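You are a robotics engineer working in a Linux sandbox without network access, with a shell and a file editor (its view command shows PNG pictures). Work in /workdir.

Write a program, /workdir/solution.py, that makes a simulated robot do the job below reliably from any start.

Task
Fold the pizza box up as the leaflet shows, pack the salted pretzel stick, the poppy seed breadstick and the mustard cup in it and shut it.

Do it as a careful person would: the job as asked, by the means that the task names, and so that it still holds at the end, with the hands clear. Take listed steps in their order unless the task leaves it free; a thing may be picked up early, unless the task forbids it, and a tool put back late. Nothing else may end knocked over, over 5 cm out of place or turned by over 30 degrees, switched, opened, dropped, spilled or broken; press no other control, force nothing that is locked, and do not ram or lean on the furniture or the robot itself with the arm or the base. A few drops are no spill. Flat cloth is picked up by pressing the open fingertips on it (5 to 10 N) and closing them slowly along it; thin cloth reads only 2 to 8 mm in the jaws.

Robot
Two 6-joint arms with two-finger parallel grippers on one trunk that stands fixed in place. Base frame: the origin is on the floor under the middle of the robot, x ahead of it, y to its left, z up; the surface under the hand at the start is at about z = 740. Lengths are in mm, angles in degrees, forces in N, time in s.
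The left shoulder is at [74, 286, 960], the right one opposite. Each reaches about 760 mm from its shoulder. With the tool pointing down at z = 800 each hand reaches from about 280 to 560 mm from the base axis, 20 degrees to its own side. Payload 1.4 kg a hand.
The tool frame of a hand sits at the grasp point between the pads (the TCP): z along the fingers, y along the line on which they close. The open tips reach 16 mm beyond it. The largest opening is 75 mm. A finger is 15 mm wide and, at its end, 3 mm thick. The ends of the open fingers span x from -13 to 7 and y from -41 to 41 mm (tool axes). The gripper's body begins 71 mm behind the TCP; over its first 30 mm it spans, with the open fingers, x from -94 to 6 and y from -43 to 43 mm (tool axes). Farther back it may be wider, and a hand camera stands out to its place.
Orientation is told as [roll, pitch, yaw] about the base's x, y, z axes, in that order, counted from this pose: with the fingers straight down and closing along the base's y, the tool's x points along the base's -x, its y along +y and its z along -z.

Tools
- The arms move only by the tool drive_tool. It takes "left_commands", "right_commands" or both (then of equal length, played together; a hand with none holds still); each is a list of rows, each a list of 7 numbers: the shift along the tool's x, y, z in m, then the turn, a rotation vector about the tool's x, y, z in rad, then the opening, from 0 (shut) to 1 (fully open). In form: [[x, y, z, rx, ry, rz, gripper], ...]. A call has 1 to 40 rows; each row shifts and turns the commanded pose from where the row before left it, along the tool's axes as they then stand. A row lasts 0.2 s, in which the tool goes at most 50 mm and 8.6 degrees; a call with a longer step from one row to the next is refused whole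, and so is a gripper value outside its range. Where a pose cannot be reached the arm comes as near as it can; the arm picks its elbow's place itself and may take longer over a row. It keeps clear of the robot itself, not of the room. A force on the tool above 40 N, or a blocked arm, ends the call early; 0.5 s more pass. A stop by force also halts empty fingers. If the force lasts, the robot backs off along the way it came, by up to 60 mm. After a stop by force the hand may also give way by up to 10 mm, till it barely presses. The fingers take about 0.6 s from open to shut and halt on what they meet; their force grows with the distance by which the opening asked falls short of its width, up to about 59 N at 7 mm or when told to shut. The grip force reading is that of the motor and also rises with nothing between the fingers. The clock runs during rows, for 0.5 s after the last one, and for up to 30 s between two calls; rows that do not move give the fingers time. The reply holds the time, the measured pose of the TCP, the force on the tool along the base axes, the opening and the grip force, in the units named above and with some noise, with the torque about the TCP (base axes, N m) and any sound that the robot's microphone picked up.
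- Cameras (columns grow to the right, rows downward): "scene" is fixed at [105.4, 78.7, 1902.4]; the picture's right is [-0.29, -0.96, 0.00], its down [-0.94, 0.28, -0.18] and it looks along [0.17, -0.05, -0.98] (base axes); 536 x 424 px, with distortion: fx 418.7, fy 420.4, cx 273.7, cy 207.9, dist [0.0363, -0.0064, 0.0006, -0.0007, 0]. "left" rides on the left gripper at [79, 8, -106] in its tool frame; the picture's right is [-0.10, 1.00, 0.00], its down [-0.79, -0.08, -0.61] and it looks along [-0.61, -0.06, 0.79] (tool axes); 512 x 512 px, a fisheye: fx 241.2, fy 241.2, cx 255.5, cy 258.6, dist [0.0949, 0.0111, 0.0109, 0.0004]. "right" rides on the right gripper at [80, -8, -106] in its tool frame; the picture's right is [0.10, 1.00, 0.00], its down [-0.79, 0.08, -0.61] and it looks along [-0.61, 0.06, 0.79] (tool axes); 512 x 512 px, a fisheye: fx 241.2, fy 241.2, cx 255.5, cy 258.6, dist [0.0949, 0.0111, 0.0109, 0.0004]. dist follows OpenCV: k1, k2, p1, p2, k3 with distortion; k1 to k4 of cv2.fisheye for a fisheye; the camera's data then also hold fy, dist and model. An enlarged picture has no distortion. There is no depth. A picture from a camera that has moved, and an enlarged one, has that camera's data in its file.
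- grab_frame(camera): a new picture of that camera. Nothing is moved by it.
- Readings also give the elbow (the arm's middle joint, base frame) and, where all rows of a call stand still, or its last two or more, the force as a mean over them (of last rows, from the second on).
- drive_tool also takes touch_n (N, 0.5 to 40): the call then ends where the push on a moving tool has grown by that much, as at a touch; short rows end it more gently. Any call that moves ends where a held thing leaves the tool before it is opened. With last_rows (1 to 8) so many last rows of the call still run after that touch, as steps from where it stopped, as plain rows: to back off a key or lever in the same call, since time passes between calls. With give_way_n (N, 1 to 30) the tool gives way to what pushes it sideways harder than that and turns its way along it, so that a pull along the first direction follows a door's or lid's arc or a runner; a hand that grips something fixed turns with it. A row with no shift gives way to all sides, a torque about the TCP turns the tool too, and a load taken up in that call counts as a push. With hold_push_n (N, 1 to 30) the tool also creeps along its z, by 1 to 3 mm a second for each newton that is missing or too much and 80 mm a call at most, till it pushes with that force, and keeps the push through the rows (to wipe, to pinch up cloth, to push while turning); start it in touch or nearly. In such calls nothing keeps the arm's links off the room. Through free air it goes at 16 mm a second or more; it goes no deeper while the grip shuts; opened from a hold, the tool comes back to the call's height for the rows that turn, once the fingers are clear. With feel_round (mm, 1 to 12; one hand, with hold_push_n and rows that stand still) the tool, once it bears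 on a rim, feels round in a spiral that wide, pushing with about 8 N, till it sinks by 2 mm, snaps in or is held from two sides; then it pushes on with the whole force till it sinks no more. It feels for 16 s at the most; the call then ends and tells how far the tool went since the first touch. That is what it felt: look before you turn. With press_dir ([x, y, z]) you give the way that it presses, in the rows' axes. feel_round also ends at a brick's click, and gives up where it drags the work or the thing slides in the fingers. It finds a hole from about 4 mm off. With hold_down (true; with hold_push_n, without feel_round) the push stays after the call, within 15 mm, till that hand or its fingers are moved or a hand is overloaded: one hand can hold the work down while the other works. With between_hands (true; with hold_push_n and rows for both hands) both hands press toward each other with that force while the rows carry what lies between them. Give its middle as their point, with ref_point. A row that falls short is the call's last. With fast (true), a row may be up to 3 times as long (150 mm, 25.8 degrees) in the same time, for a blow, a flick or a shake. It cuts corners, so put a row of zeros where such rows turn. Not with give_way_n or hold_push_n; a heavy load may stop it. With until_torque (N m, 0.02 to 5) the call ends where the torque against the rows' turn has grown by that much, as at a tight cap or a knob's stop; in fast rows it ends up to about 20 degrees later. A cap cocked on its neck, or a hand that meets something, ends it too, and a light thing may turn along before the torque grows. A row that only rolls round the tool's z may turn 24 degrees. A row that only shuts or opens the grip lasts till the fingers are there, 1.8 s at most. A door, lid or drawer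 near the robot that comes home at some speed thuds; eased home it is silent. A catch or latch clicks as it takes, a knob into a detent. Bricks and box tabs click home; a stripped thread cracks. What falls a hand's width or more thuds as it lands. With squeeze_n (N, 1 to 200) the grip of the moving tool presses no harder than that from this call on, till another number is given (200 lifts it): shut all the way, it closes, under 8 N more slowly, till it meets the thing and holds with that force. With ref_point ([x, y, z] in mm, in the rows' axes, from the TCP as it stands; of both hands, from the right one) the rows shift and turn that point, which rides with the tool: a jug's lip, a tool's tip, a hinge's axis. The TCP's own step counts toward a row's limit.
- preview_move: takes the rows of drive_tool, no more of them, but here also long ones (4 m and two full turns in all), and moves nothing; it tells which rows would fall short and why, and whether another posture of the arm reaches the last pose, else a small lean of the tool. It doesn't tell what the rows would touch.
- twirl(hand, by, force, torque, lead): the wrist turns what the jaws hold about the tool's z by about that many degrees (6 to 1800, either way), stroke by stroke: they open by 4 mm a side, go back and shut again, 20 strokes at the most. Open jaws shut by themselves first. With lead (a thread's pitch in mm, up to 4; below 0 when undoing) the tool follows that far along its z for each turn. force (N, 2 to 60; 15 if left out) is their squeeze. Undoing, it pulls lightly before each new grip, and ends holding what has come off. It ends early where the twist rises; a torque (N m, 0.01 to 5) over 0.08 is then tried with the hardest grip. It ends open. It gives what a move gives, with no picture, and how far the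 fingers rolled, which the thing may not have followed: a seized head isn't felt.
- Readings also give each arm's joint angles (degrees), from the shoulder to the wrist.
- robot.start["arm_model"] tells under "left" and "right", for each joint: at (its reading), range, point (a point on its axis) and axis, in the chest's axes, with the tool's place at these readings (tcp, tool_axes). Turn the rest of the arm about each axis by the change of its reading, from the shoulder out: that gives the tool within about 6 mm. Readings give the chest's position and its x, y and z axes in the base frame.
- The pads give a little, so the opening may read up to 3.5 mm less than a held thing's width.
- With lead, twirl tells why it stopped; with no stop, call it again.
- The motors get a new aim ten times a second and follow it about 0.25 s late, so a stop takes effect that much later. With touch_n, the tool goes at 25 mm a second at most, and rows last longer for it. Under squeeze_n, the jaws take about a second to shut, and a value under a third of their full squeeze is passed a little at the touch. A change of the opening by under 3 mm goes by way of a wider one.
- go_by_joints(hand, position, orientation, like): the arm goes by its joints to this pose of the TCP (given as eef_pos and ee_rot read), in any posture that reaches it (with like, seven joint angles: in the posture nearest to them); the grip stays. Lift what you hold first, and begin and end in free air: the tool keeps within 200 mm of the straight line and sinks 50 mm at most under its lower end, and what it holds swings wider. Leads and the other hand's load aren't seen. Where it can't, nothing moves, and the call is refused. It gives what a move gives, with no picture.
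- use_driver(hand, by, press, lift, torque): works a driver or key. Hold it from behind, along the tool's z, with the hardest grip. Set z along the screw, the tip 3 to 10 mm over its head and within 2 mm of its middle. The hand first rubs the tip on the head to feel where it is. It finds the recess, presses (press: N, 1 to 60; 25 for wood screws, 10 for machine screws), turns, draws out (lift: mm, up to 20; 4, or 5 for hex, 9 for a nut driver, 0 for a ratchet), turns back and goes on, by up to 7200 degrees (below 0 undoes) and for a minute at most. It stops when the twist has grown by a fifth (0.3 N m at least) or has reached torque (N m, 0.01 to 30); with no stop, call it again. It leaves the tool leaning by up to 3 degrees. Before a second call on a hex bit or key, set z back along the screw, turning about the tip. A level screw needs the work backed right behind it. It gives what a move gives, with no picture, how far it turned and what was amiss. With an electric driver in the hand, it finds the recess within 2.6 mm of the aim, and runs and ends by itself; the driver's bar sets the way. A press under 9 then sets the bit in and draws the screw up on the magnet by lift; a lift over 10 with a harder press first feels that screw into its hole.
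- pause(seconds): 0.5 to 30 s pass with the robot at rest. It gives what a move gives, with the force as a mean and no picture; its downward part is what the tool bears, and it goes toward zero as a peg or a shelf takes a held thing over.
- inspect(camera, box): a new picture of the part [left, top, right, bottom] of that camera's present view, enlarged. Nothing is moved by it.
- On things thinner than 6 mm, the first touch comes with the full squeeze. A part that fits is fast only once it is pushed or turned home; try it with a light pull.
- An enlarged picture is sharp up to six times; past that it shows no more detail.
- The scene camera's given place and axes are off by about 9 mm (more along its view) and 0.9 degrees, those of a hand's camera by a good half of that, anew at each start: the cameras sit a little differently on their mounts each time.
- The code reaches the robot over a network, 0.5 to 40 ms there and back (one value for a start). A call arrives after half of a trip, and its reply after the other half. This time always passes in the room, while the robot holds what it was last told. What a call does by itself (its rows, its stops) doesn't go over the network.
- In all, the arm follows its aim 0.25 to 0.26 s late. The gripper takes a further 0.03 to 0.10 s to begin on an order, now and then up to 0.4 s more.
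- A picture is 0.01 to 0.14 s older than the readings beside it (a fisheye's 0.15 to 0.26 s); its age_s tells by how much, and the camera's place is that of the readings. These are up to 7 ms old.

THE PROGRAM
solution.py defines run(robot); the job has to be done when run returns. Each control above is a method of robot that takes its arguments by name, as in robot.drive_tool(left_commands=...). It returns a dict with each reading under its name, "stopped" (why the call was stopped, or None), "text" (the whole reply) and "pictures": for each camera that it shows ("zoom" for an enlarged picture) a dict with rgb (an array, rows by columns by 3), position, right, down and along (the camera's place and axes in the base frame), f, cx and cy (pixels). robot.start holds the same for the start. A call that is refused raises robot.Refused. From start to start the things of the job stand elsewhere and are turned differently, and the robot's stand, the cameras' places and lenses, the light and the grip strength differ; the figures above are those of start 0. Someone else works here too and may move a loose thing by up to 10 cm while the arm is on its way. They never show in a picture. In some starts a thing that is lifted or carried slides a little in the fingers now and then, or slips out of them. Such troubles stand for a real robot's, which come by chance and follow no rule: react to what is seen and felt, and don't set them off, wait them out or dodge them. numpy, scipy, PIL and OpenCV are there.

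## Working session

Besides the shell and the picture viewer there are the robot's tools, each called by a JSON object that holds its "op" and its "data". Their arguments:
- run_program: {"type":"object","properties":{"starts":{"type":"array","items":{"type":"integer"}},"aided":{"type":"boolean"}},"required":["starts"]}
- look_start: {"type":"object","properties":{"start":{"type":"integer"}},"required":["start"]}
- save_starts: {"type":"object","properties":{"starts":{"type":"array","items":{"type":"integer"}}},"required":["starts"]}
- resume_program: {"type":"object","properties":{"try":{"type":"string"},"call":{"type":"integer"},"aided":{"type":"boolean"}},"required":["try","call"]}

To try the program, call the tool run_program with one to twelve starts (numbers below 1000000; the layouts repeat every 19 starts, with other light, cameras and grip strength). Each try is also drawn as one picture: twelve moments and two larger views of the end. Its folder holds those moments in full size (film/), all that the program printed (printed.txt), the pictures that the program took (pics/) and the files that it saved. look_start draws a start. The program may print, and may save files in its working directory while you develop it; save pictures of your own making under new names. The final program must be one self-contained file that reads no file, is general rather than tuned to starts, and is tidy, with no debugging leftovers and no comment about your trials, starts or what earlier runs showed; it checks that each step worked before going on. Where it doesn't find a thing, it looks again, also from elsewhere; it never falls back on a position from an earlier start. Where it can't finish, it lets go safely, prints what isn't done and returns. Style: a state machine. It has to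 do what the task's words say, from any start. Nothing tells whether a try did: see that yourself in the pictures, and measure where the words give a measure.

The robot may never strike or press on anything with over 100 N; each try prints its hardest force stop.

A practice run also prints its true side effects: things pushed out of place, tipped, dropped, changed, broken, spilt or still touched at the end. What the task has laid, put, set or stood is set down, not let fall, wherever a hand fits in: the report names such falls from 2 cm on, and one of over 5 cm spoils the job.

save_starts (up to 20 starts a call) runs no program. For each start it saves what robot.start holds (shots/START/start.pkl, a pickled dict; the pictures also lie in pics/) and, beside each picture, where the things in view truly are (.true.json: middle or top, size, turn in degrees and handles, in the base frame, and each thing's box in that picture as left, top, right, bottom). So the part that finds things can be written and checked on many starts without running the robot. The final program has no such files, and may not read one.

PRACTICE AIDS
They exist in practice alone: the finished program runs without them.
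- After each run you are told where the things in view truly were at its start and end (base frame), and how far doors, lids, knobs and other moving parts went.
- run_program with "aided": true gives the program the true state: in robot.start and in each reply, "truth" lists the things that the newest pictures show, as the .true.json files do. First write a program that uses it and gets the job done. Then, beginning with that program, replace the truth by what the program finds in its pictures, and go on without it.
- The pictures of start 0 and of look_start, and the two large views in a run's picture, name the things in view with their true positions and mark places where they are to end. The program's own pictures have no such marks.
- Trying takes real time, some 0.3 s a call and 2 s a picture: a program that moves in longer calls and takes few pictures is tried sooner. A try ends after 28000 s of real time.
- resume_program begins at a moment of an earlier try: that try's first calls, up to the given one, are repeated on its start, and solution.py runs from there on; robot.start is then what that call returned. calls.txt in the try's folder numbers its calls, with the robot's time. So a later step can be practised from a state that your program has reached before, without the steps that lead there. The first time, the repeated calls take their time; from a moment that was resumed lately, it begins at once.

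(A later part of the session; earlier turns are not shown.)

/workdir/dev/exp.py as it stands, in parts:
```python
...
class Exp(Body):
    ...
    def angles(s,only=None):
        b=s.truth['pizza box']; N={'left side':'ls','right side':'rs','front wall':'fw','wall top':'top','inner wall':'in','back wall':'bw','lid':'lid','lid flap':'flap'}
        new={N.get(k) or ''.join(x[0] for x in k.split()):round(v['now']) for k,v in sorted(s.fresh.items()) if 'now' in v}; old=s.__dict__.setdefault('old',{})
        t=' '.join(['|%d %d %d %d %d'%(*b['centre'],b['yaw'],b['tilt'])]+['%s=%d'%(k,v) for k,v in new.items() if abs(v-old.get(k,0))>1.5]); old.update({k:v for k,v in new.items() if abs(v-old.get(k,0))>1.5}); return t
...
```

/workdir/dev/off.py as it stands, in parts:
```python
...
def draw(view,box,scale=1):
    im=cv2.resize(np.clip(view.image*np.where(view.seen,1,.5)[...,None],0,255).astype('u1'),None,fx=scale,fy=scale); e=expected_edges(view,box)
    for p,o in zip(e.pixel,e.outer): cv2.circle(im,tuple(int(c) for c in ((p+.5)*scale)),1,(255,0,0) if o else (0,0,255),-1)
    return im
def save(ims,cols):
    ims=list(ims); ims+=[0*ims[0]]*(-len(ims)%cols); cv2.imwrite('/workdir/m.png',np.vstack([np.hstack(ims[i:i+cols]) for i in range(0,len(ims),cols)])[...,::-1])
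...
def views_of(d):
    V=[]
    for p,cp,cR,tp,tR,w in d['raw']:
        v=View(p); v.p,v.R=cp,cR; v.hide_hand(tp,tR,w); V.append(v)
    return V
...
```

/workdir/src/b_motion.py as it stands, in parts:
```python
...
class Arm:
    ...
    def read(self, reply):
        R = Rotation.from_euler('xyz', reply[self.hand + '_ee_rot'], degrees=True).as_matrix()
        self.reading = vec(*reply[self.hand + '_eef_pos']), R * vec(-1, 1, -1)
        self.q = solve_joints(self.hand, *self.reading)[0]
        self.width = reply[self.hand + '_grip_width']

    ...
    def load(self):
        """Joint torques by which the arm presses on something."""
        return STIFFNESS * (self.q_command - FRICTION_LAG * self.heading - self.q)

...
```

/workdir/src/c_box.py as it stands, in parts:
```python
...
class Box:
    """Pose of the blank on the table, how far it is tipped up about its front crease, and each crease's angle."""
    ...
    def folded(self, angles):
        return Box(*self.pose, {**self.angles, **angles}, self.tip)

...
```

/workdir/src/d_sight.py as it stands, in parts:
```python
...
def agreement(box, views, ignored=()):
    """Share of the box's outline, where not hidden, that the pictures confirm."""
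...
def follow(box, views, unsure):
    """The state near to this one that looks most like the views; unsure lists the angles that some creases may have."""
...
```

{"op": "run_program", "data": {"starts": [12,17,3], "aided": true}}

```text
start 12: the program ran to its end; ended at 814 s after 707 calls; force stops 0; side effects: none; picture: runs/081_start12/film.png
truly, at the start (base frame, mm): pizza box middle [417.0, -61.0, 741.0], turned 6.0 degrees; salted pretzel stick middle [316.0, -386.0, 766.0], turned 55.0 degrees; pizza box inside top [417.0, -59.0, 743.0], turned 6.0 degrees; poppy seed breadstick middle [372.0, -429.0, 766.0], turned 50.0 degrees; mustard cup middle [230.0, 421.0, 755.0], turned 170.0 degrees; pizza box left front ear middle [309.0, -200.0, 741.0], turned to -0.0 degrees (shut 90.0, open 0.0); pizza box inner wall middle [436.0, -245.0, 741.0], turned to 0.0 degrees (shut 90.0, open 0.0); pizza box wall top middle [433.0, -217.0, 741.0], turned to -0.0 degrees (shut 90.0, open 0.0); pizza box front wall middle [430.0, -188.0, 741.0], turned to -0.0 degrees (shut 90.0, open 0.0); white serving board middle [344.0, -408.0, 746.0], turned -37.0 degrees; pizza box lid flap middle [381.0, 304.0, 741.0], turned to 0.0 degrees (shut 90.0, open 0.0); pizza box left side middle [296.0, -73.0, 741.0], turned to 0.0 degrees (shut 90.0, open 0.0); pizza box left lid wing middle [281.0, 179.0, 741.0], turned to 0.0 degrees (shut 90.0, open 0.0); pizza box right front ear middle [551.0, -176.0, 741.0], turned to -0.0 degrees (shut 90.0, open 0.0); pizza box lid middle [393.0, 187.0, 741.0], turned to 0.0 degrees (shut 90.0, open 0.0); pizza box left back ear middle [283.0, 53.0, 741.0], turned to 0.0 degrees (shut 90.0, open 0.0)
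truly, at the end (base frame, mm): pizza box middle [388.0, -64.0, 741.0], turned -5.0 degrees; salted pretzel stick middle [436.0, -63.0, 757.0], turned 86.0 degrees; pizza box inside top [388.0, -62.0, 743.0], turned -5.0 degrees; poppy seed breadstick middle [388.0, -62.0, 757.0], turned 85.0 degrees; mustard cup middle [335.0, -60.0, 758.0], turned 150.0 degrees; white serving board middle [344.0, -408.0, 746.0], turned -37.0 degrees; pizza box wall top middle [380.0, -162.0, 793.0], turned to 88.8 degrees (shut 90.0, open 0.0); pizza box lid flap middle [400.0, 78.0, 980.0], turned to 69.3 degrees (shut 90.0, open 0.0); pizza box left lid wing middle [306.0, 73.0, 881.0], turned to 88.8 degrees (shut 90.0, open 0.0); pizza box front wall middle [380.0, -165.0, 767.0], turned to 89.4 degrees (shut 90.0, open 0.0); pizza box inner wall middle [380.0, -158.0, 768.0], turned to 90.4 degrees (shut 90.0, open 0.0); pizza box lid middle [400.0, 85.0, 875.0], turned to 35.7 degrees (shut 90.0, open 0.0)
truly, parts that move: pizza box left front ear turns from 90 (shut) to 0 (open) degrees: -0 at the start, -3.4 to 142.1 on the way, 89.6 at the end; pizza box inner wall turns from 90 (shut) to 0 (open) degrees: 0 at the start, 0 to 110.7 on the way, 90.4 at the end; pizza box wall top turns from 90 (shut) to 0 (open) degrees: -0 at the start, -0 to 97.2 on the way, 88.8 at the end; pizza box front wall turns from 90 (shut) to 0 (open) degrees: -0 at the start, -0 to 93.1 on the way, 89.4 at the end; pizza box lid flap turns from 90 (shut) to 0 (open) degrees: 0 at the start, -22.3 to 119 on the way, 69.3 at the end; pizza box left side turns from 90 (shut) to 0 (open) degrees: 0 at the start, 0 to 136.2 on the way, 89.2 at the end; pizza box left lid wing turns from 90 (shut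) to 0 (open) degrees: 0 at the start, 0 to 150.3 on the way, 88.8 at the end; pizza box right front ear turns from 90 (shut) to 0 (open) degrees: -0 at the start, -7 to 151.3 on the way, 89.7 at the end
UPSET 600 the box is not in sight
UPSET 620 the box is not in sight
UPSET 638 the box is not in sight
UPSET 656 the box is not in sight
UPSET 674 the box is not in sight
Not done from shutting the lid on: could not finish shutting the lid.
UPSET 692 the box is not in sight
dict_values([1, 6, 4, 4, 2, 3, 2, 4, 6]) t 814 cpu 40 clicks 2

start 17: the program ran to its end; ended at 637 s after 505 calls; force stops 0; side effects: none; picture: runs/081_start17/film.png
truly, at the start (base frame, mm): pizza box middle [421.0, 33.0, 741.0], turned 168.0 degrees; salted pretzel stick middle [307.0, -532.0, 766.0], turned 152.0 degrees; pizza box inside top [420.0, 32.0, 743.0], turned 168.0 degrees; poppy seed breadstick middle [342.0, -471.0, 766.0], turned 147.0 degrees; mustard cup middle [348.0, 276.0, 755.0], turned 34.0 degrees; pizza box right lid wing middle [258.0, -190.0, 741.0], turned to 0.0 degrees (shut 90.0, open 0.0); pizza box lid middle [368.0, -210.0, 741.0], turned to 0.0 degrees (shut 90.0, open 0.0); pizza box right front ear middle [328.0, 184.0, 741.0], turned to -0.0 degrees (shut 90.0, open 0.0); pizza box right back ear middle [275.0, -65.0, 741.0], turned to 0.0 degrees (shut 90.0, open 0.0); pizza box lid flap middle [343.0, -325.0, 741.0], turned to 0.0 degrees (shut 90.0, open 0.0); pizza box back wall middle [394.0, -91.0, 741.0], turned to -0.0 degrees (shut 90.0, open 0.0); pizza box inner wall middle [460.0, 214.0, 741.0], turned to 0.0 degrees (shut 90.0, open 0.0); pizza box wall top middle [454.0, 186.0, 741.0], turned to -0.0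 degrees (shut 90.0, open 0.0); pizza box left lid wing middle [477.0, -238.0, 741.0], turned to 0.0 degrees (shut 90.0, open 0.0); pizza box front wall middle [448.0, 158.0, 741.0], turned to -0.0 degrees (shut 90.0, open 0.0); pizza box left back ear middle [513.0, -116.0, 741.0], turned to 0.0 degrees (shut 90.0, open 0.0)
truly, at the end (base frame, mm): pizza box middle [390.0, 64.0, 741.0], turned -175.0 degrees; salted pretzel stick middle [307.0, -532.0, 766.0], turned 152.0 degrees; pizza box inside top [390.0, 62.0, 743.0], turned -175.0 degrees; poppy seed breadstick middle [342.0, -471.0, 766.0], turned 147.0 degrees; mustard cup middle [348.0, 276.0, 755.0], turned 34.0 degrees; white serving board middle [325.0, -502.0, 746.0], turned 60.0 degrees; pizza box lid flap middle [417.0, -274.0, 861.0], turned to -0.6 degrees (shut 90.0, open 0.0); pizza box right lid wing middle [317.0, -170.0, 829.0], turned to 89.9 degrees (shut 90.0, open 0.0); pizza box lid middle [409.0, -169.0, 809.0], turned to -1.8 degrees (shut 90.0, open 0.0); pizza box wall top middle [382.0, 162.0, 793.0], turned to 85.3 degrees (shut 90.0, open 0.0); pizza box front wall middle [382.0, 165.0, 767.0], turned to 89.4 degrees (shut 90.0, open 0.0); pizza box inner wall middle [383.0, 158.0, 768.0], turned to 93.8 degrees (shut 90.0, open 0.0)
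truly, parts that move: pizza box right lid wing turns from 90 (shut) to 0 (open) degrees: 0 at the start, -0.8 to 150.6 on the way, 89.9 at the end; pizza box lid turns from 90 (shut) to 0 (open) degrees: 0 at the start, -2 to 11.3 on the way, -1.8 at the end; pizza box right front ear turns from 90 (shut) to 0 (open) degrees: -0 at the start, -14.4 to 137.4 on the way, 89.6 at the end; pizza box right back ear turns from 90 (shut) to 0 (open) degrees: 0 at the start, -14.3 to 152.6 on the way, 89.3 at the end; pizza box lid flap turns from 90 (shut) to 0 (open) degrees: 0 at the start, -23.3 to 0 on the way, -0.6 at the end; pizza box back wall turns from 90 (shut) to 0 (open) degrees: -0 at the start, -3.5 to 83.3 on the way, 28.4 at the end; pizza box inner wall turns from 90 (shut) to 0 (open) degrees: 0 at the start, 0 to 110.1 on the way, 93.8 at the end; pizza box wall top turns from 90 (shut) to 0 (open) degrees: -0 at the start, -0 to 95.3 on the way, 85.3 at the end
UPSET 479 the right hand missed the card
Not done from folding the lid's wings on: could not fold the near wing.
UPSET 491 the right hand missed the card
dict_values([1, 7, 4, 5, 2, 4]) t 637 cpu 24 clicks 2

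start 3: the program ran to its end; ended at 800 s after 706 calls; force stops 0; side effects: none; picture: runs/081_start3/film.png
truly, at the start (base frame, mm): pizza box middle [342.0, -55.0, 741.0], turned 10.0 degrees; salted pretzel stick middle [351.0, -489.0, 766.0], turned -177.0 degrees; pizza box inside top [342.0, -53.0, 743.0], turned 10.0 degrees; poppy seed breadstick middle [349.0, -419.0, 766.0], turned 178.0 degrees; mustard cup middle [303.0, 441.0, 755.0], turned -153.0 degrees; pizza box lid flap middle [279.0, 307.0, 741.0], turned to 0.0 degrees (shut 90.0, open 0.0); pizza box inner wall middle [374.0, -236.0, 741.0], turned to 0.0 degrees (shut 90.0, open 0.0); pizza box wall top middle [369.0, -209.0, 741.0], turned to -0.0 degrees (shut 90.0, open 0.0); pizza box left front ear middle [244.0, -201.0, 741.0], turned to -0.0 degrees (shut 90.0, open 0.0); pizza box front wall middle [364.0, -180.0, 741.0], turned to -0.0 degrees (shut 90.0, open 0.0); pizza box lid middle [299.0, 191.0, 741.0], turned to 0.0 degrees (shut 90.0, open 0.0); pizza box right lid wing middle [409.0, 214.0, 741.0], turned to 0.0 degrees (shut 90.0, open 0.0); pizza box left side middle [222.0, -76.0, 741.0], turned to 0.0 degrees (shut 90.0, open 0.0); pizza box right front ear middle [484.0, -159.0, 741.0], turned to -0.0 degrees (shut 90.0, open 0.0); white serving board middle [350.0, -454.0, 746.0], turned 91.0 degrees; pizza box left lid wing middle [188.0, 175.0, 741.0], turned to 0.0 degrees (shut 90.0, open 0.0)
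truly, at the end (base frame, mm): pizza box middle [379.0, -26.0, 741.0], turned -4.0 degrees; salted pretzel stick middle [436.0, -53.0, 758.0], turned -116.0 degrees; pizza box inside top [379.0, -25.0, 743.0], turned -4.0 degrees; poppy seed breadstick middle [376.0, -26.0, 757.0], turned -92.0 degrees; mustard cup middle [321.0, -28.0, 758.0], turned -165.0 degrees; white serving board middle [350.0, -454.0, 746.0], turned 91.0 degrees; pizza box wall top middle [372.0, -125.0, 793.0], turned to 88.6 degrees (shut 90.0, open 0.0); pizza box left front ear middle [305.0, -120.0, 767.0], turned to 89.6 degrees (shut 90.0, open 0.0)
truly, parts that move: pizza box lid flap turns from 90 (shut) to 0 (open) degrees: 0 at the start, -22.1 to 119.9 on the way, 70.4 at the end; pizza box inner wall turns from 90 (shut) to 0 (open) degrees: 0 at the start, 0 to 110.2 on the way, 90.6 at the end; pizza box wall top turns from 90 (shut) to 0 (open) degrees: -0 at the start, -0 to 98.5 on the way, 88.6 at the end; pizza box left front ear turns from 90 (shut) to 0 (open) degrees: -0 at the start, -3.4 to 140.7 on the way, 89.6 at the end; pizza box front wall turns from 90 (shut) to 0 (open) degrees: -0 at the start, -0 to 91.8 on the way, 89.4 at the end; pizza box lid turns from 90 (shut) to 0 (open) degrees: 0 at the start, -1.9 to 114.6 on the way, 92.7 at the end; pizza box right lid wing turns from 90 (shut) to 0 (open) degrees: 0 at the start, -0.3 to 150.4 on the way, 128.6 at the end; pizza box left side turns from 90 (shut) to 0 (open) degrees: 0 at the start, 0 to 136.2 on the way, 89.2 at the end
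UPSET 88 a pose was out of reach
UPSET 603 the box is not in sight
UPSET 637 the box is not in sight
UPSET 671 the box is not in sight
Not done from shutting the lid on: could not shut the lid.
UPSET 691 the box is not in sight
dict_values([1, 7, 3, 4, 2, 3, 2, 4, 4]) t 800 cpu 39 clicks 2
```

```bash
cd /workdir; for s in 12 17 3; do echo "#### $s"; grep -E "look|UPSET|LOST|thing|!!|misses|^\[" runs/081_start$s/log.txt | sed -E 's/ +/ /g; s/\[ /[/g' | cut -c1-150 | grep -vE "^ look [0-9]+ \[[^]]*\] ERR \[[^]]*\] \| *$" | head -42; done
```

```text
#### 12
misses [2.1 1.4 2.9 2.1 2.7 2.1 1. 2.4 1.9 1.9 2.5 1.2 2.1 2.5 2.2 3.3 2.2 1.3 1.2 1.2 2.5] [array([9.6, 9.5, 9.4, 9.2, 9.2, 9.5, 9.5, 9.3, 9.3, 9.6, 
[414.4 -53.9 6.4] [[0.51, -0.13, 0.33, 1.96, 0.05, -1.03, 0.05, 0.02, 0.63, 0.69, 2.64, 2.47, -1.78, 0.47, -0.77, 0.13, 1.22, 0.96, -3.66, -0.28, 0.26
 look 83 [415. -53.4 6.5] ERR [-2. 7.6 0.7] | box=(417, -61, 6, 0)
 look 103 [415.3 -53.9 6.5] ns=12 ERR [-2.3 7.1 0.6] | 
 look 123 [420.2 -56.1 8.9] ns=76 ERR [-2.5 7.2 0.7] | 
 look 158 [356.3 -39.1 -2.8] fs=12 ERR [-2.8 7. 0.5] | 
 look 178 [356.5 -39.9 -2.9] fs=82 ERR [-2.1 6.3 0.8] | 
 look 229 [383.3 -47.1 0.1] fbe=95 nbe=90 ERR [-2.3 6.7 0.8] | 
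 look 260 [383.2 -47.2 0.1] ffe=85 nfe=80 ERR [-2.4 6.6 0.9] | 
 look 285 [383.1 -48.8 0.2] fw=19 ERR [-2.5 7.2 0.9] | 
 look 312 [383. -49.3 0.1] fw=37 top=54 ERR [-2.2 6.9 0.8] top+5 fw-3 | 
 look 316 [383.5 -49.2 0.1] ERR [-1.7 7. 0.7] top+5 fw-3 | 
 !! 371 ['heard: click, click']
 look 406 [381.5 -63.7 35.4] bw=41 ERR [-1.4 5.5 1. ] | 
 look 412 [382.2 -63.4 35.4] bw=39 ERR [-0.2 6.4 0.6] | 
 look 429 [378.5 -61.1 35.8] nW=89 bw=38 ERR [-2.4 6.2 0.8] | 
 look 444 [381. -64.6 35.8] fW=87 bw=34 ERR [-1. 6.4 0.9] flap+10 | 
 look 452 [382.7 -58.7 -4.2] bw=28 ERR [-3.9 4.3 0.6] flap+10 | 
 look 467 [383.4 -54.7 -3.9] flap=71 bw=28 ERR [-3.2 7.7 0.8] | 
 thing 481 salted 0.92 (array([318.5, -380.7, 752. ]), 56) ([316.0, -386.0, 766.0], 55.0, 0)
 thing 486 salted 0.88 (array([316.9, -383.2, 752. ]), 56) ([316.0, -386.0, 766.0], 55.0, 0)
 thing 489 salted 0.87 (array([317.1, -382.5, 752. ]), 56) ([316.0, -386.0, 766.0], 55.0, 0)
 thing 507 salted 0.81 (array([434.9, -51.5, 743. ]), 86) ([436.0, -62.0, 757.0], 86.0, 0)
 thing 517 poppy s 0.88 (array([375. , -420.8, 752. ]), 50) ([372.0, -429.0, 766.0], 50.0, 0)
 thing 522 poppy s 0.87 (array([375.4, -421.3, 752. ]), 50) ([372.0, -429.0, 766.0], 50.0, 0)
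 thing 525 poppy s 0.86 (array([374.2, -424.2, 752. ]), 50) ([372.0, -429.0, 766.0], 50.0, 0)
 thing 543 poppy s 0.86 (array([383.9, -53.6, 743. ]), 88) ([388.0, -61.0, 757.0], 85.0, 0)
 thing 553 mustard 0.92 (array([221.3, 424.5, 740. ]), 0) ([230.0, 421.0, 755.0], 170.0, 0)
 thing 558 mustard 0.93 (array([222.6, 426.8, 740. ]), 0) ([230.0, 421.0, 755.0], 170.0, 0)
 thing 561 mustard 0.91 (array([221.2, 428.7, 740. ]), 0) ([230.0, 421.0, 755.0], 170.0, 0)
 thing 579 mustard 0.93 (array([331.9, -52.9, 743. ]), 0) ([335.0, -59.0, 758.0], 150.0, 0)
 LOST
 look 600 [384.9 -55.2 -3.7] lid=66 ERR [-3.7 8.2 1. ] | 
UPSET 600 Lost('the box is not in sight') look
 LOST
 look 620 [399.9 -55.2 -3.7] lid=66 ERR [11.7 8.7 1.1] lid+30 bw+43 | lid=36
UPSET 620 Lost('the box is not in sight') look_over_box
 LOST
 look 638 [399.9 -55.2 -3.7] lid=66 ERR [11.7 8.7 1.1] lid+30 bw+43 | 
UPSET 638 Lost('the box is not in sight') look_over_box
 LOST
 look 656 [399.9 -55.2 -3.7] lid=66 ERR [11.7 8.7 1.1] lid+30 bw+43 | 
#### 17
misses [2.5 1.1 2.3 1.5 2.2 1.9 1.3 2.2 1.6 2.1 2.2 1.5 1.7 2.5 2.2 3.9 2.7 1.9 2.5 1.9 0.9] [array([9.5, 9.6, 9.4, 9.1, 9.3, 9.5, 9.5, 9.2, 8.8, 9.4,
[409.7 27.6 167.7] [[0.32, 0.02, 0.0, 2.34, -2.07, 1.88, 0.04, 0.04, 0.6, 0.69, 0.58, 1.16, -2.78, 0.05, -0.62, 0.08, -1.85, -1.77, 2.35, -0.18, -0.27
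 look 83 [410. 27.4 167.7] ERR [-10.7 -5.6 -0.1] | box=(421, 33, 168, 0)
 look 103 [409.5 27. 168. ] ns=10 ERR [-10.5 -6.4 -0.1] | 
 look 123 [417.2 28.8 164.3] ns=67 ERR [-10.5 -6.1 0. ] | 
 look 143 [418.4 29.1 163.9] ns=83 ERR [-10.6 -6.2 -0.1] | 
 look 178 [354.1 4.8 183.1] fs=9 ERR [-9.9 -5.8 -0.1] | 
 look 198 [352.9 5.4 183.7] fs=82 ERR [-10.1 -5.6 -0.2] | 
 look 249 [384.3 25.7 180.3] fbe=96 nbe=90 ERR [-9.9 -5.3 -0.2] | 
 look 280 [384.4 25.4 180.3] ffe=80 nfe=76 ERR [-9.8 -5.6 -0.2] fbe+3 ffe-3 | 
 look 285 [384.3 25.6 180.2] ERR [-9.9 -5.4 -0.3] fbe+3 ffe-3 | 
 look 305 [388. 27.2 180.2] fw=18 ERR [-9.8 -6.2 -0.1] fbe+3 ffe-3 | 
 look 309 [387.6 27.2 180.3] ERR [-10.2 -6.2 -0.1] fbe+3 ffe-3 | 
 look 332 [388.8 27.6 180.3] fw=36 top=52 ERR [-8.8 -5.8 0. ] fw-3 fbe+3 ffe-3 | 
 look 347 [386.7 57.3 179.7] ERR [-9.5 -4.3 -0.2] nfe-3 fw-3 fbe+3 ffe-3 | 
 look 351 [387.1 56.9 179.9] ERR [-9.1 -5.1 -0.1] nfe-3 fw-3 fbe+3 ffe-3 | 
 !! 402 ['heard: click, click']
 look 412 [385.1 57.4 179.9] ERR [-10.7 -5.4 -0.1] in-3 top+3 fbe+3 | 
 look 437 [379.2 65.6 144.7] bw=40 ERR [-8.4 -4.3 -0.2] in-5 top+3 fbe+3 | 
 look 443 [381.7 67. 145.3] bw=39 ERR [-8.1 -4.4 0.1] in-5 top+3 fbe+3 | 
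 look 460 [377.9 64.6 145.6] nW=58 bw=38 ERR [-9.9 -3.8 0.4] flap+9 in-5 top+3 fbe+3 | 
 look 475 [377.1 64.9 144.6] nW=46 bw=36 ERR [-10.8 -5.5 -0.3] in-5 top+3 fbe+3 | 
UPSET 479 Upset('the right hand missed the card') crease_wing
 look 491 [380.4 62.9 146. ] bw=28 ERR [-9.6 -4.4 -0.1] in-5 top+3 fbe+3 | box=(396, 76, 146, 27)
UPSET 491 Upset('the right hand missed the card') crease_wing
#### 3
misses [1.8 1.2 2. 2.6 2. 2.2 2. 2.9 1.2 2. 2. 2.8 2.1 2.4 2.3 4.5 1.7 0.7 2.6 1. 1.9] [array([9.1, 9.7, 9.4, 9.3, 9.1, 9. , 9.2, 9.1, 9.7, 9.6, 9.4])
[347.6 -64.6 8.3] [[-0.67, -0.25, -0.28, -4.27, -2.99, 1.11, 0.05, 0.01, 0.46, 0.67, -2.87, 2.58, 1.55, 0.52, -0.49, -0.17, 1.94, 0.02, -0.09, 0.16, -
 look 83 [348.4 -64.1 8.3] ERR [6.7 -9.1 -1.6] | box=(342, -55, 10, 0)
 !! 88 ["left hand out of reach, approached as far as the arm can: row 16 (row 16: the arm would meet the robot's body; short by 6.0 mm and 1.0 degree
UPSET 88 Upset('a pose was out of reach') hold
 look 126 [349.3 -62.6 8.2] fs=11 ERR [6.7 -9.6 -1.8] | 
 look 149 [349.5 -63.7 7.9] fs=82 ERR [6.8 -10. -1.6] | 
 look 184 [385.9 -57.5 0.5] ns=12 ERR [7. -11.3 -1.8] | 
 look 204 [391.2 -60.6 3.1] ns=79 ERR [6.9 -10.9 -1.8] | 
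 look 240 [391.4 -60.8 3.1] fbe=97 nbe=88 ERR [7.2 -11.2 -1.9] | 
 look 271 [391.4 -60.9 3.1] ffe=82 nfe=80 ERR [7.2 -11.1 -1.7] fbe+3 | 
 look 276 [391.4 -60.9 3.1] ERR [7.2 -11.1 -1.7] fbe+3 | 
 look 296 [392. -61.8 3. ] fw=19 ERR [7. -10.4 -1.6] fbe+3 | 
 look 300 [391.7 -61.9 2.9] ERR [6.7 -10.5 -1.7] fbe+3 | 
 look 323 [392.4 -63.4 2.9] fw=34 top=60 ERR [7.2 -11.4 -1.8] top+3 fw-4 fbe+3 | 
 look 327 [393. -64. 2.8] ERR [7.8 -11.6 -1.8] top+3 fw-4 fbe+3 | 
 !! 374 ['heard: click, click']
 look 384 [391.2 -67.9 2.4] ERR [5.2 -11.9 -1.9] in-9 top+8 fbe+3 | 
 look 409 [379.1 -64.8 35.6] bw=39 ERR [6.8 -10.9 -1.6] in-10 top+8 fbe+3 | 
 look 415 [379.7 -66.2 35.1] bw=38 ERR [5.5 -10.3 -1.8] in-10 top+8 fbe+3 | 
 look 432 [378.3 -64.8 35.3] nW=88 bw=37 ERR [6.5 -10.8 -1.7] flap+5 in-10 top+8 fbe+3 | 
 look 447 [378.6 -64.8 35.8] fW=88 bw=33 ERR [7.2 -10.7 -1.4] flap+10 in-10 top+8 fbe+3 bw-3 | 
 look 455 [380.3 -61. -4.5] bw=27 ERR [3.7 -12.4 -1.8] flap+10 in-10 top+8 fbe+3 | 
 look 470 [381. -57.3 -4. ] flap=73 bw=26 ERR [5. -9.5 -1.7] flap+3 in-10 top+8 fbe+3 | bw=28
 look 479 [381.5 -59.4 -3.9] ERR [5.5 -11.5 -1.7] flap+3 in-9 top+9 fbe+3 | 
 thing 484 salted 0.84 (array([346.3, -497. , 752. ]), 0) ([351.0, -489.0, 766.0], -177.0, 0)
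 thing 489 salted 0.88 (array([345. , -499.2, 752. ]), 2) ([351.0, -489.0, 766.0], -177.0, 0)
 thing 492 salted 0.88 (array([344.3, -500.7, 752. ]), 2) ([351.0, -489.0, 766.0], -177.0, 0)
 look 503 [381.7 -58.3 -3.8] ERR [5.7 -10.5 -1.5] in-9 top+9 fbe+3 | 
 thing 510 salted 0.82 (array([433.3, -55.9, 743. ]), 86) ([425.0, -45.0, 757.0], -93.0, 0)
 look 515 [381.5 -59.1 -4. ] ERR [5.5 -11.2 -1.7] flap+3 in-9 top+9 fbe+3 | 
 thing 520 poppy s 0.90 (array([345.1, -431. , 752. ]), 176) ([349.0, -419.0, 766.0], 178.0, 0)
 thing 525 poppy s 0.89 (array([343.6, -431.3, 752. ]), 176) ([349.0, -419.0, 766.0], 178.0, 0)
 thing 528 poppy s 0.88 (array([343.1, -430.8, 752. ]), 176) ([349.0, -419.0, 766.0], 178.0, 0)
 look 539 [380.8 -58.7 -3.8] ERR [4.8 -10.9 -1.6] in-9 top+9 fbe+3 | 
 thing 546 poppy s 0.81 (array([378.5, -48.8, 743. ]), 86) ([374.0, -43.0, 757.0], -91.0, 0)
 look 551 [381.6 -59.1 -3.9] ERR [5.6 -11.2 -1.7] flap+3 in-9 top+9 fbe+3 | 
 thing 556 mustard 0.93 (array([322.5, 430.3, 740. ]), 0) ([303.0, 441.0, 755.0], -153.0, 0)
 thing 561 mustard 0.92 (array([323.3, 432.4, 740. ]), 0) ([303.0, 441.0, 755.0], -153.0, 0)
 thing 564 mustard 0.92 (array([323.4, 434.3, 740. ]), 0) ([303.0, 441.0, 755.0], -153.0, 0)
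 look 575 [382. -59.6 -4.2] ERR [6. -11.8 -1.9] in-9 top+9 fbe+3 | 
 thing 582 mustard 0.94 (array([324.9, -53.2, 743. ]), 0) ([319.0, -43.0, 758.0], -164.0, 0)
```

```bash
cd /workdir && cat > dev/sh.py <<'E'
# show looks: sh.py run:n[:t] ...   (t = draw true angles, f = tracked)
exec(open('/workdir/dev/off.py').read())
ims=[]
for a in sys.argv[1:]:
    r,n,*t=a.split(':'); d=pickle.load(open(glob.glob(f'/workdir/runs/{r}/look{n}.pkl')[0],'rb')); V=views_of(d); b=Box(*d['prior'])
    if t==['t']: b=b.folded(d['true'][3])
    if t==['f']: b=follow(b,V,d['unsure']); print(b.pose,{k:round(b.angles[k]) for k in d['unsure']})
    print(a,'%.2f'%agreement(b,V)); ims+=[draw(v,b)[:400,40:472] for v in V]
save(ims,min(len(ims),3))
E
python3 dev/sh.py 081_start12:600:f 081_start3:603:f 081_start17:460 081_start12:429 081_start17:475:f 081_start12:444; grep -A14 "== shut" runs/081_start3/log.txt | sed -E 's/ +/ /g' | cut -c1-140 | head -60
```

```text
[384.4 -57.7  -3.6] {'lid': 36}
081_start12:600:f 0.39
[380.1 -61.7  -4.1] {'lid': 37}
081_start3:603:f 0.38
081_start17:460 0.41
081_start12:429 0.27
[377.1  64.8 144.6] {'near wing': 46, 'back wall': 36}
081_start17:475:f 0.71
081_start12:444 0.36
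== shut 582 t=686
 look 587 [381.9 -58. -3.8] ERR [ 5.9 -10.1 -1.5] flap+3 in-9 top+9 fbe+3 | 
 589 hold r(-2 -95 57) F(0 2 -15) w0.0/34 
 591 lower_lid l(-3 294 91) F(-0 1 0) w0.0/38 
 593 lower_lid l(-5 206 190) F(1 -0 -0) w0.0/39 lid=3 bw=60
 595 lower_lid l(-5 86 201) F(0 -0 -1) w0.0/38 lid=8 bw=90 box=(376, -47, -2, 0)
 597 lower_lid l(-5 25 160) F(-0 1 -1) w0.0/39 lid=36
 599 lower_lid l(-6 -2 102) F(-0 2 -0) w0.0/38 lid=66
 601 release r(-2 -138 103) F(0 2 -1) w0.0/34 
 LOST
 look 603 [381.9 -58. -3.8] lid=66 ERR [ 5.9 -10.8 -1.5] flap+3 in-8 top+8 | 
UPSET 603 Lost('the box is not in sight') look
 607 recover l(-4 -2 103) F(0 -0 -1) w20.0/0 lid=68
 609 release l(-23 30 168) F(-0 0 0) w20.0/0 lid=52 bw=77
 611 recover r(-1 -137 102) F(0 -0 0) w20.0/0 
--
== shut 616 t=719
 look 621 [378.7 -41.5 -3.4] lid=-4 ERR [ 3.3 6.2 -1.2] flap+3 in-8 top+8 lid-40 bw+43 | lid=36
 623 hold r(-4 -99 48) F(-0 2 -13) w0.0/39 in=96 top=83 bw=47
 625 lower_lid l(-1 121 204) F(-0 0 0) w0.0/38 lid=38 bw=52
 627 lower_lid l(-2 72 193) F(-0 -0 -0) w0.0/39 lid=45 bw=61
 629 lower_lid l(-3 37 167) F(-0 -0 -1) w0.0/38 lid=52 bw=69
 631 lower_lid l(-3 11 141) F(1 -1 -3) w0.0/38 lid=57 fW=87 bw=78
 633 lower_lid l(-3 1 100) F(-0 0 -1) w0.0/38 lid=67 bw=87
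 635 release r(-5 -139 94) F(0 0 -0) w0.0/38 
 LOST
 look 637 [378.7 -41.5 -3.4] lid=66 ERR [ 3.1 6.2 -1.1] flap+3 in-6 top+6 bw+3 | fbe=96
UPSET 637 Lost('the box is not in sight') look
 641 recover l(-1 -1 102) F(0 -0 -1) w20.0/0 
 643 release l(-21 32 164) F(-0 -0 0) w20.0/0 lid=51 bw=74
 645 recover r(-4 -138 94) F(0 -0 0) w20.0/0 
--
== shut 650 t=750
 look 655 [376.4 -58.6 -2.9] lid=-6 ERR [ 1.4 -10.7 -0.6] flap+3 in-6 top+6 lid-43 bw+44 | lid=37
 657 hold r(-3 -94 57) F(0 2 -14) w0.0/36 
 659 lower_lid l(3 120 222) F(1 -0 -3) w0.0/38 lid=69
 661 lower_lid l(3 66 213) F(1 -1 -3) w0.0/39 lid=77 nbe=95
 663 lower_lid l(3 30 219) F(6 -10 -14) w0.0/39 lid=72 fW=89 nbe=129 box=(375, -48, -2, 3)
 665 lower_lid l(5 -21 230) F(7 -9 -18) w0.0/38 in=92 top=88 fw=91 lid=68 fW=91 nW=91 nbe=137 box=(378, -52, -3, 11)
 667 lower_lid l(8 -28 125) F(-2 6 -1) w0.0/38 in=89 top=90 lid=113 fW=123 nW=99 nbe=172 box=(379, -45, -4, 0)
 669 release r(-2 -132 102) F(-0 -0 -0) w0.0/36 fw=89 fW=129 box=(377, -33, -4, 0)
 LOST
 look 671 [376.4 -58.6 -2.9] lid=66 ERR [ -1. -25.6 1.2] lid-49 fW-40 nW-12 fbe-60 nbe-84 bw+48 | lid=115 fbe=157
UPSET 671 Lost('the box is not in sight') look
 675 recover l(7 -24 122) F(0 0 -1) w19.7/0 box=(380, -27, -4, 0)
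 677 release l(-13 9 185) F(0 -0 -0) w20.0/0 in=91 lid=93 nW=97 bw=49 nbe=170
 679 recover r(-0 -132 102) F(0 0 -0) w20.0/0 
--
== shut 686 t=784
 look 691 [385.2 -19.4 -5.5] lid=52 ERR [ 6.1 6.8 -1.4] flap+3 lid-41 nW-9 fbe-58 nbe-82 bw+41 | fbe=155
UPSET 691 Lost('the box is not in sight') look
 695 recover l(5 233 300) F(0 -0 -0) w20.0/0 
 697 release l(5 234 299) F(-0 -0 0) w20.0/0 
 699 recover r(-18 -135 157) F(-0 0 -0) w20.0/0 
 701 release r(-18 -148 236) F(0 0 -0) w20.0/0 
```

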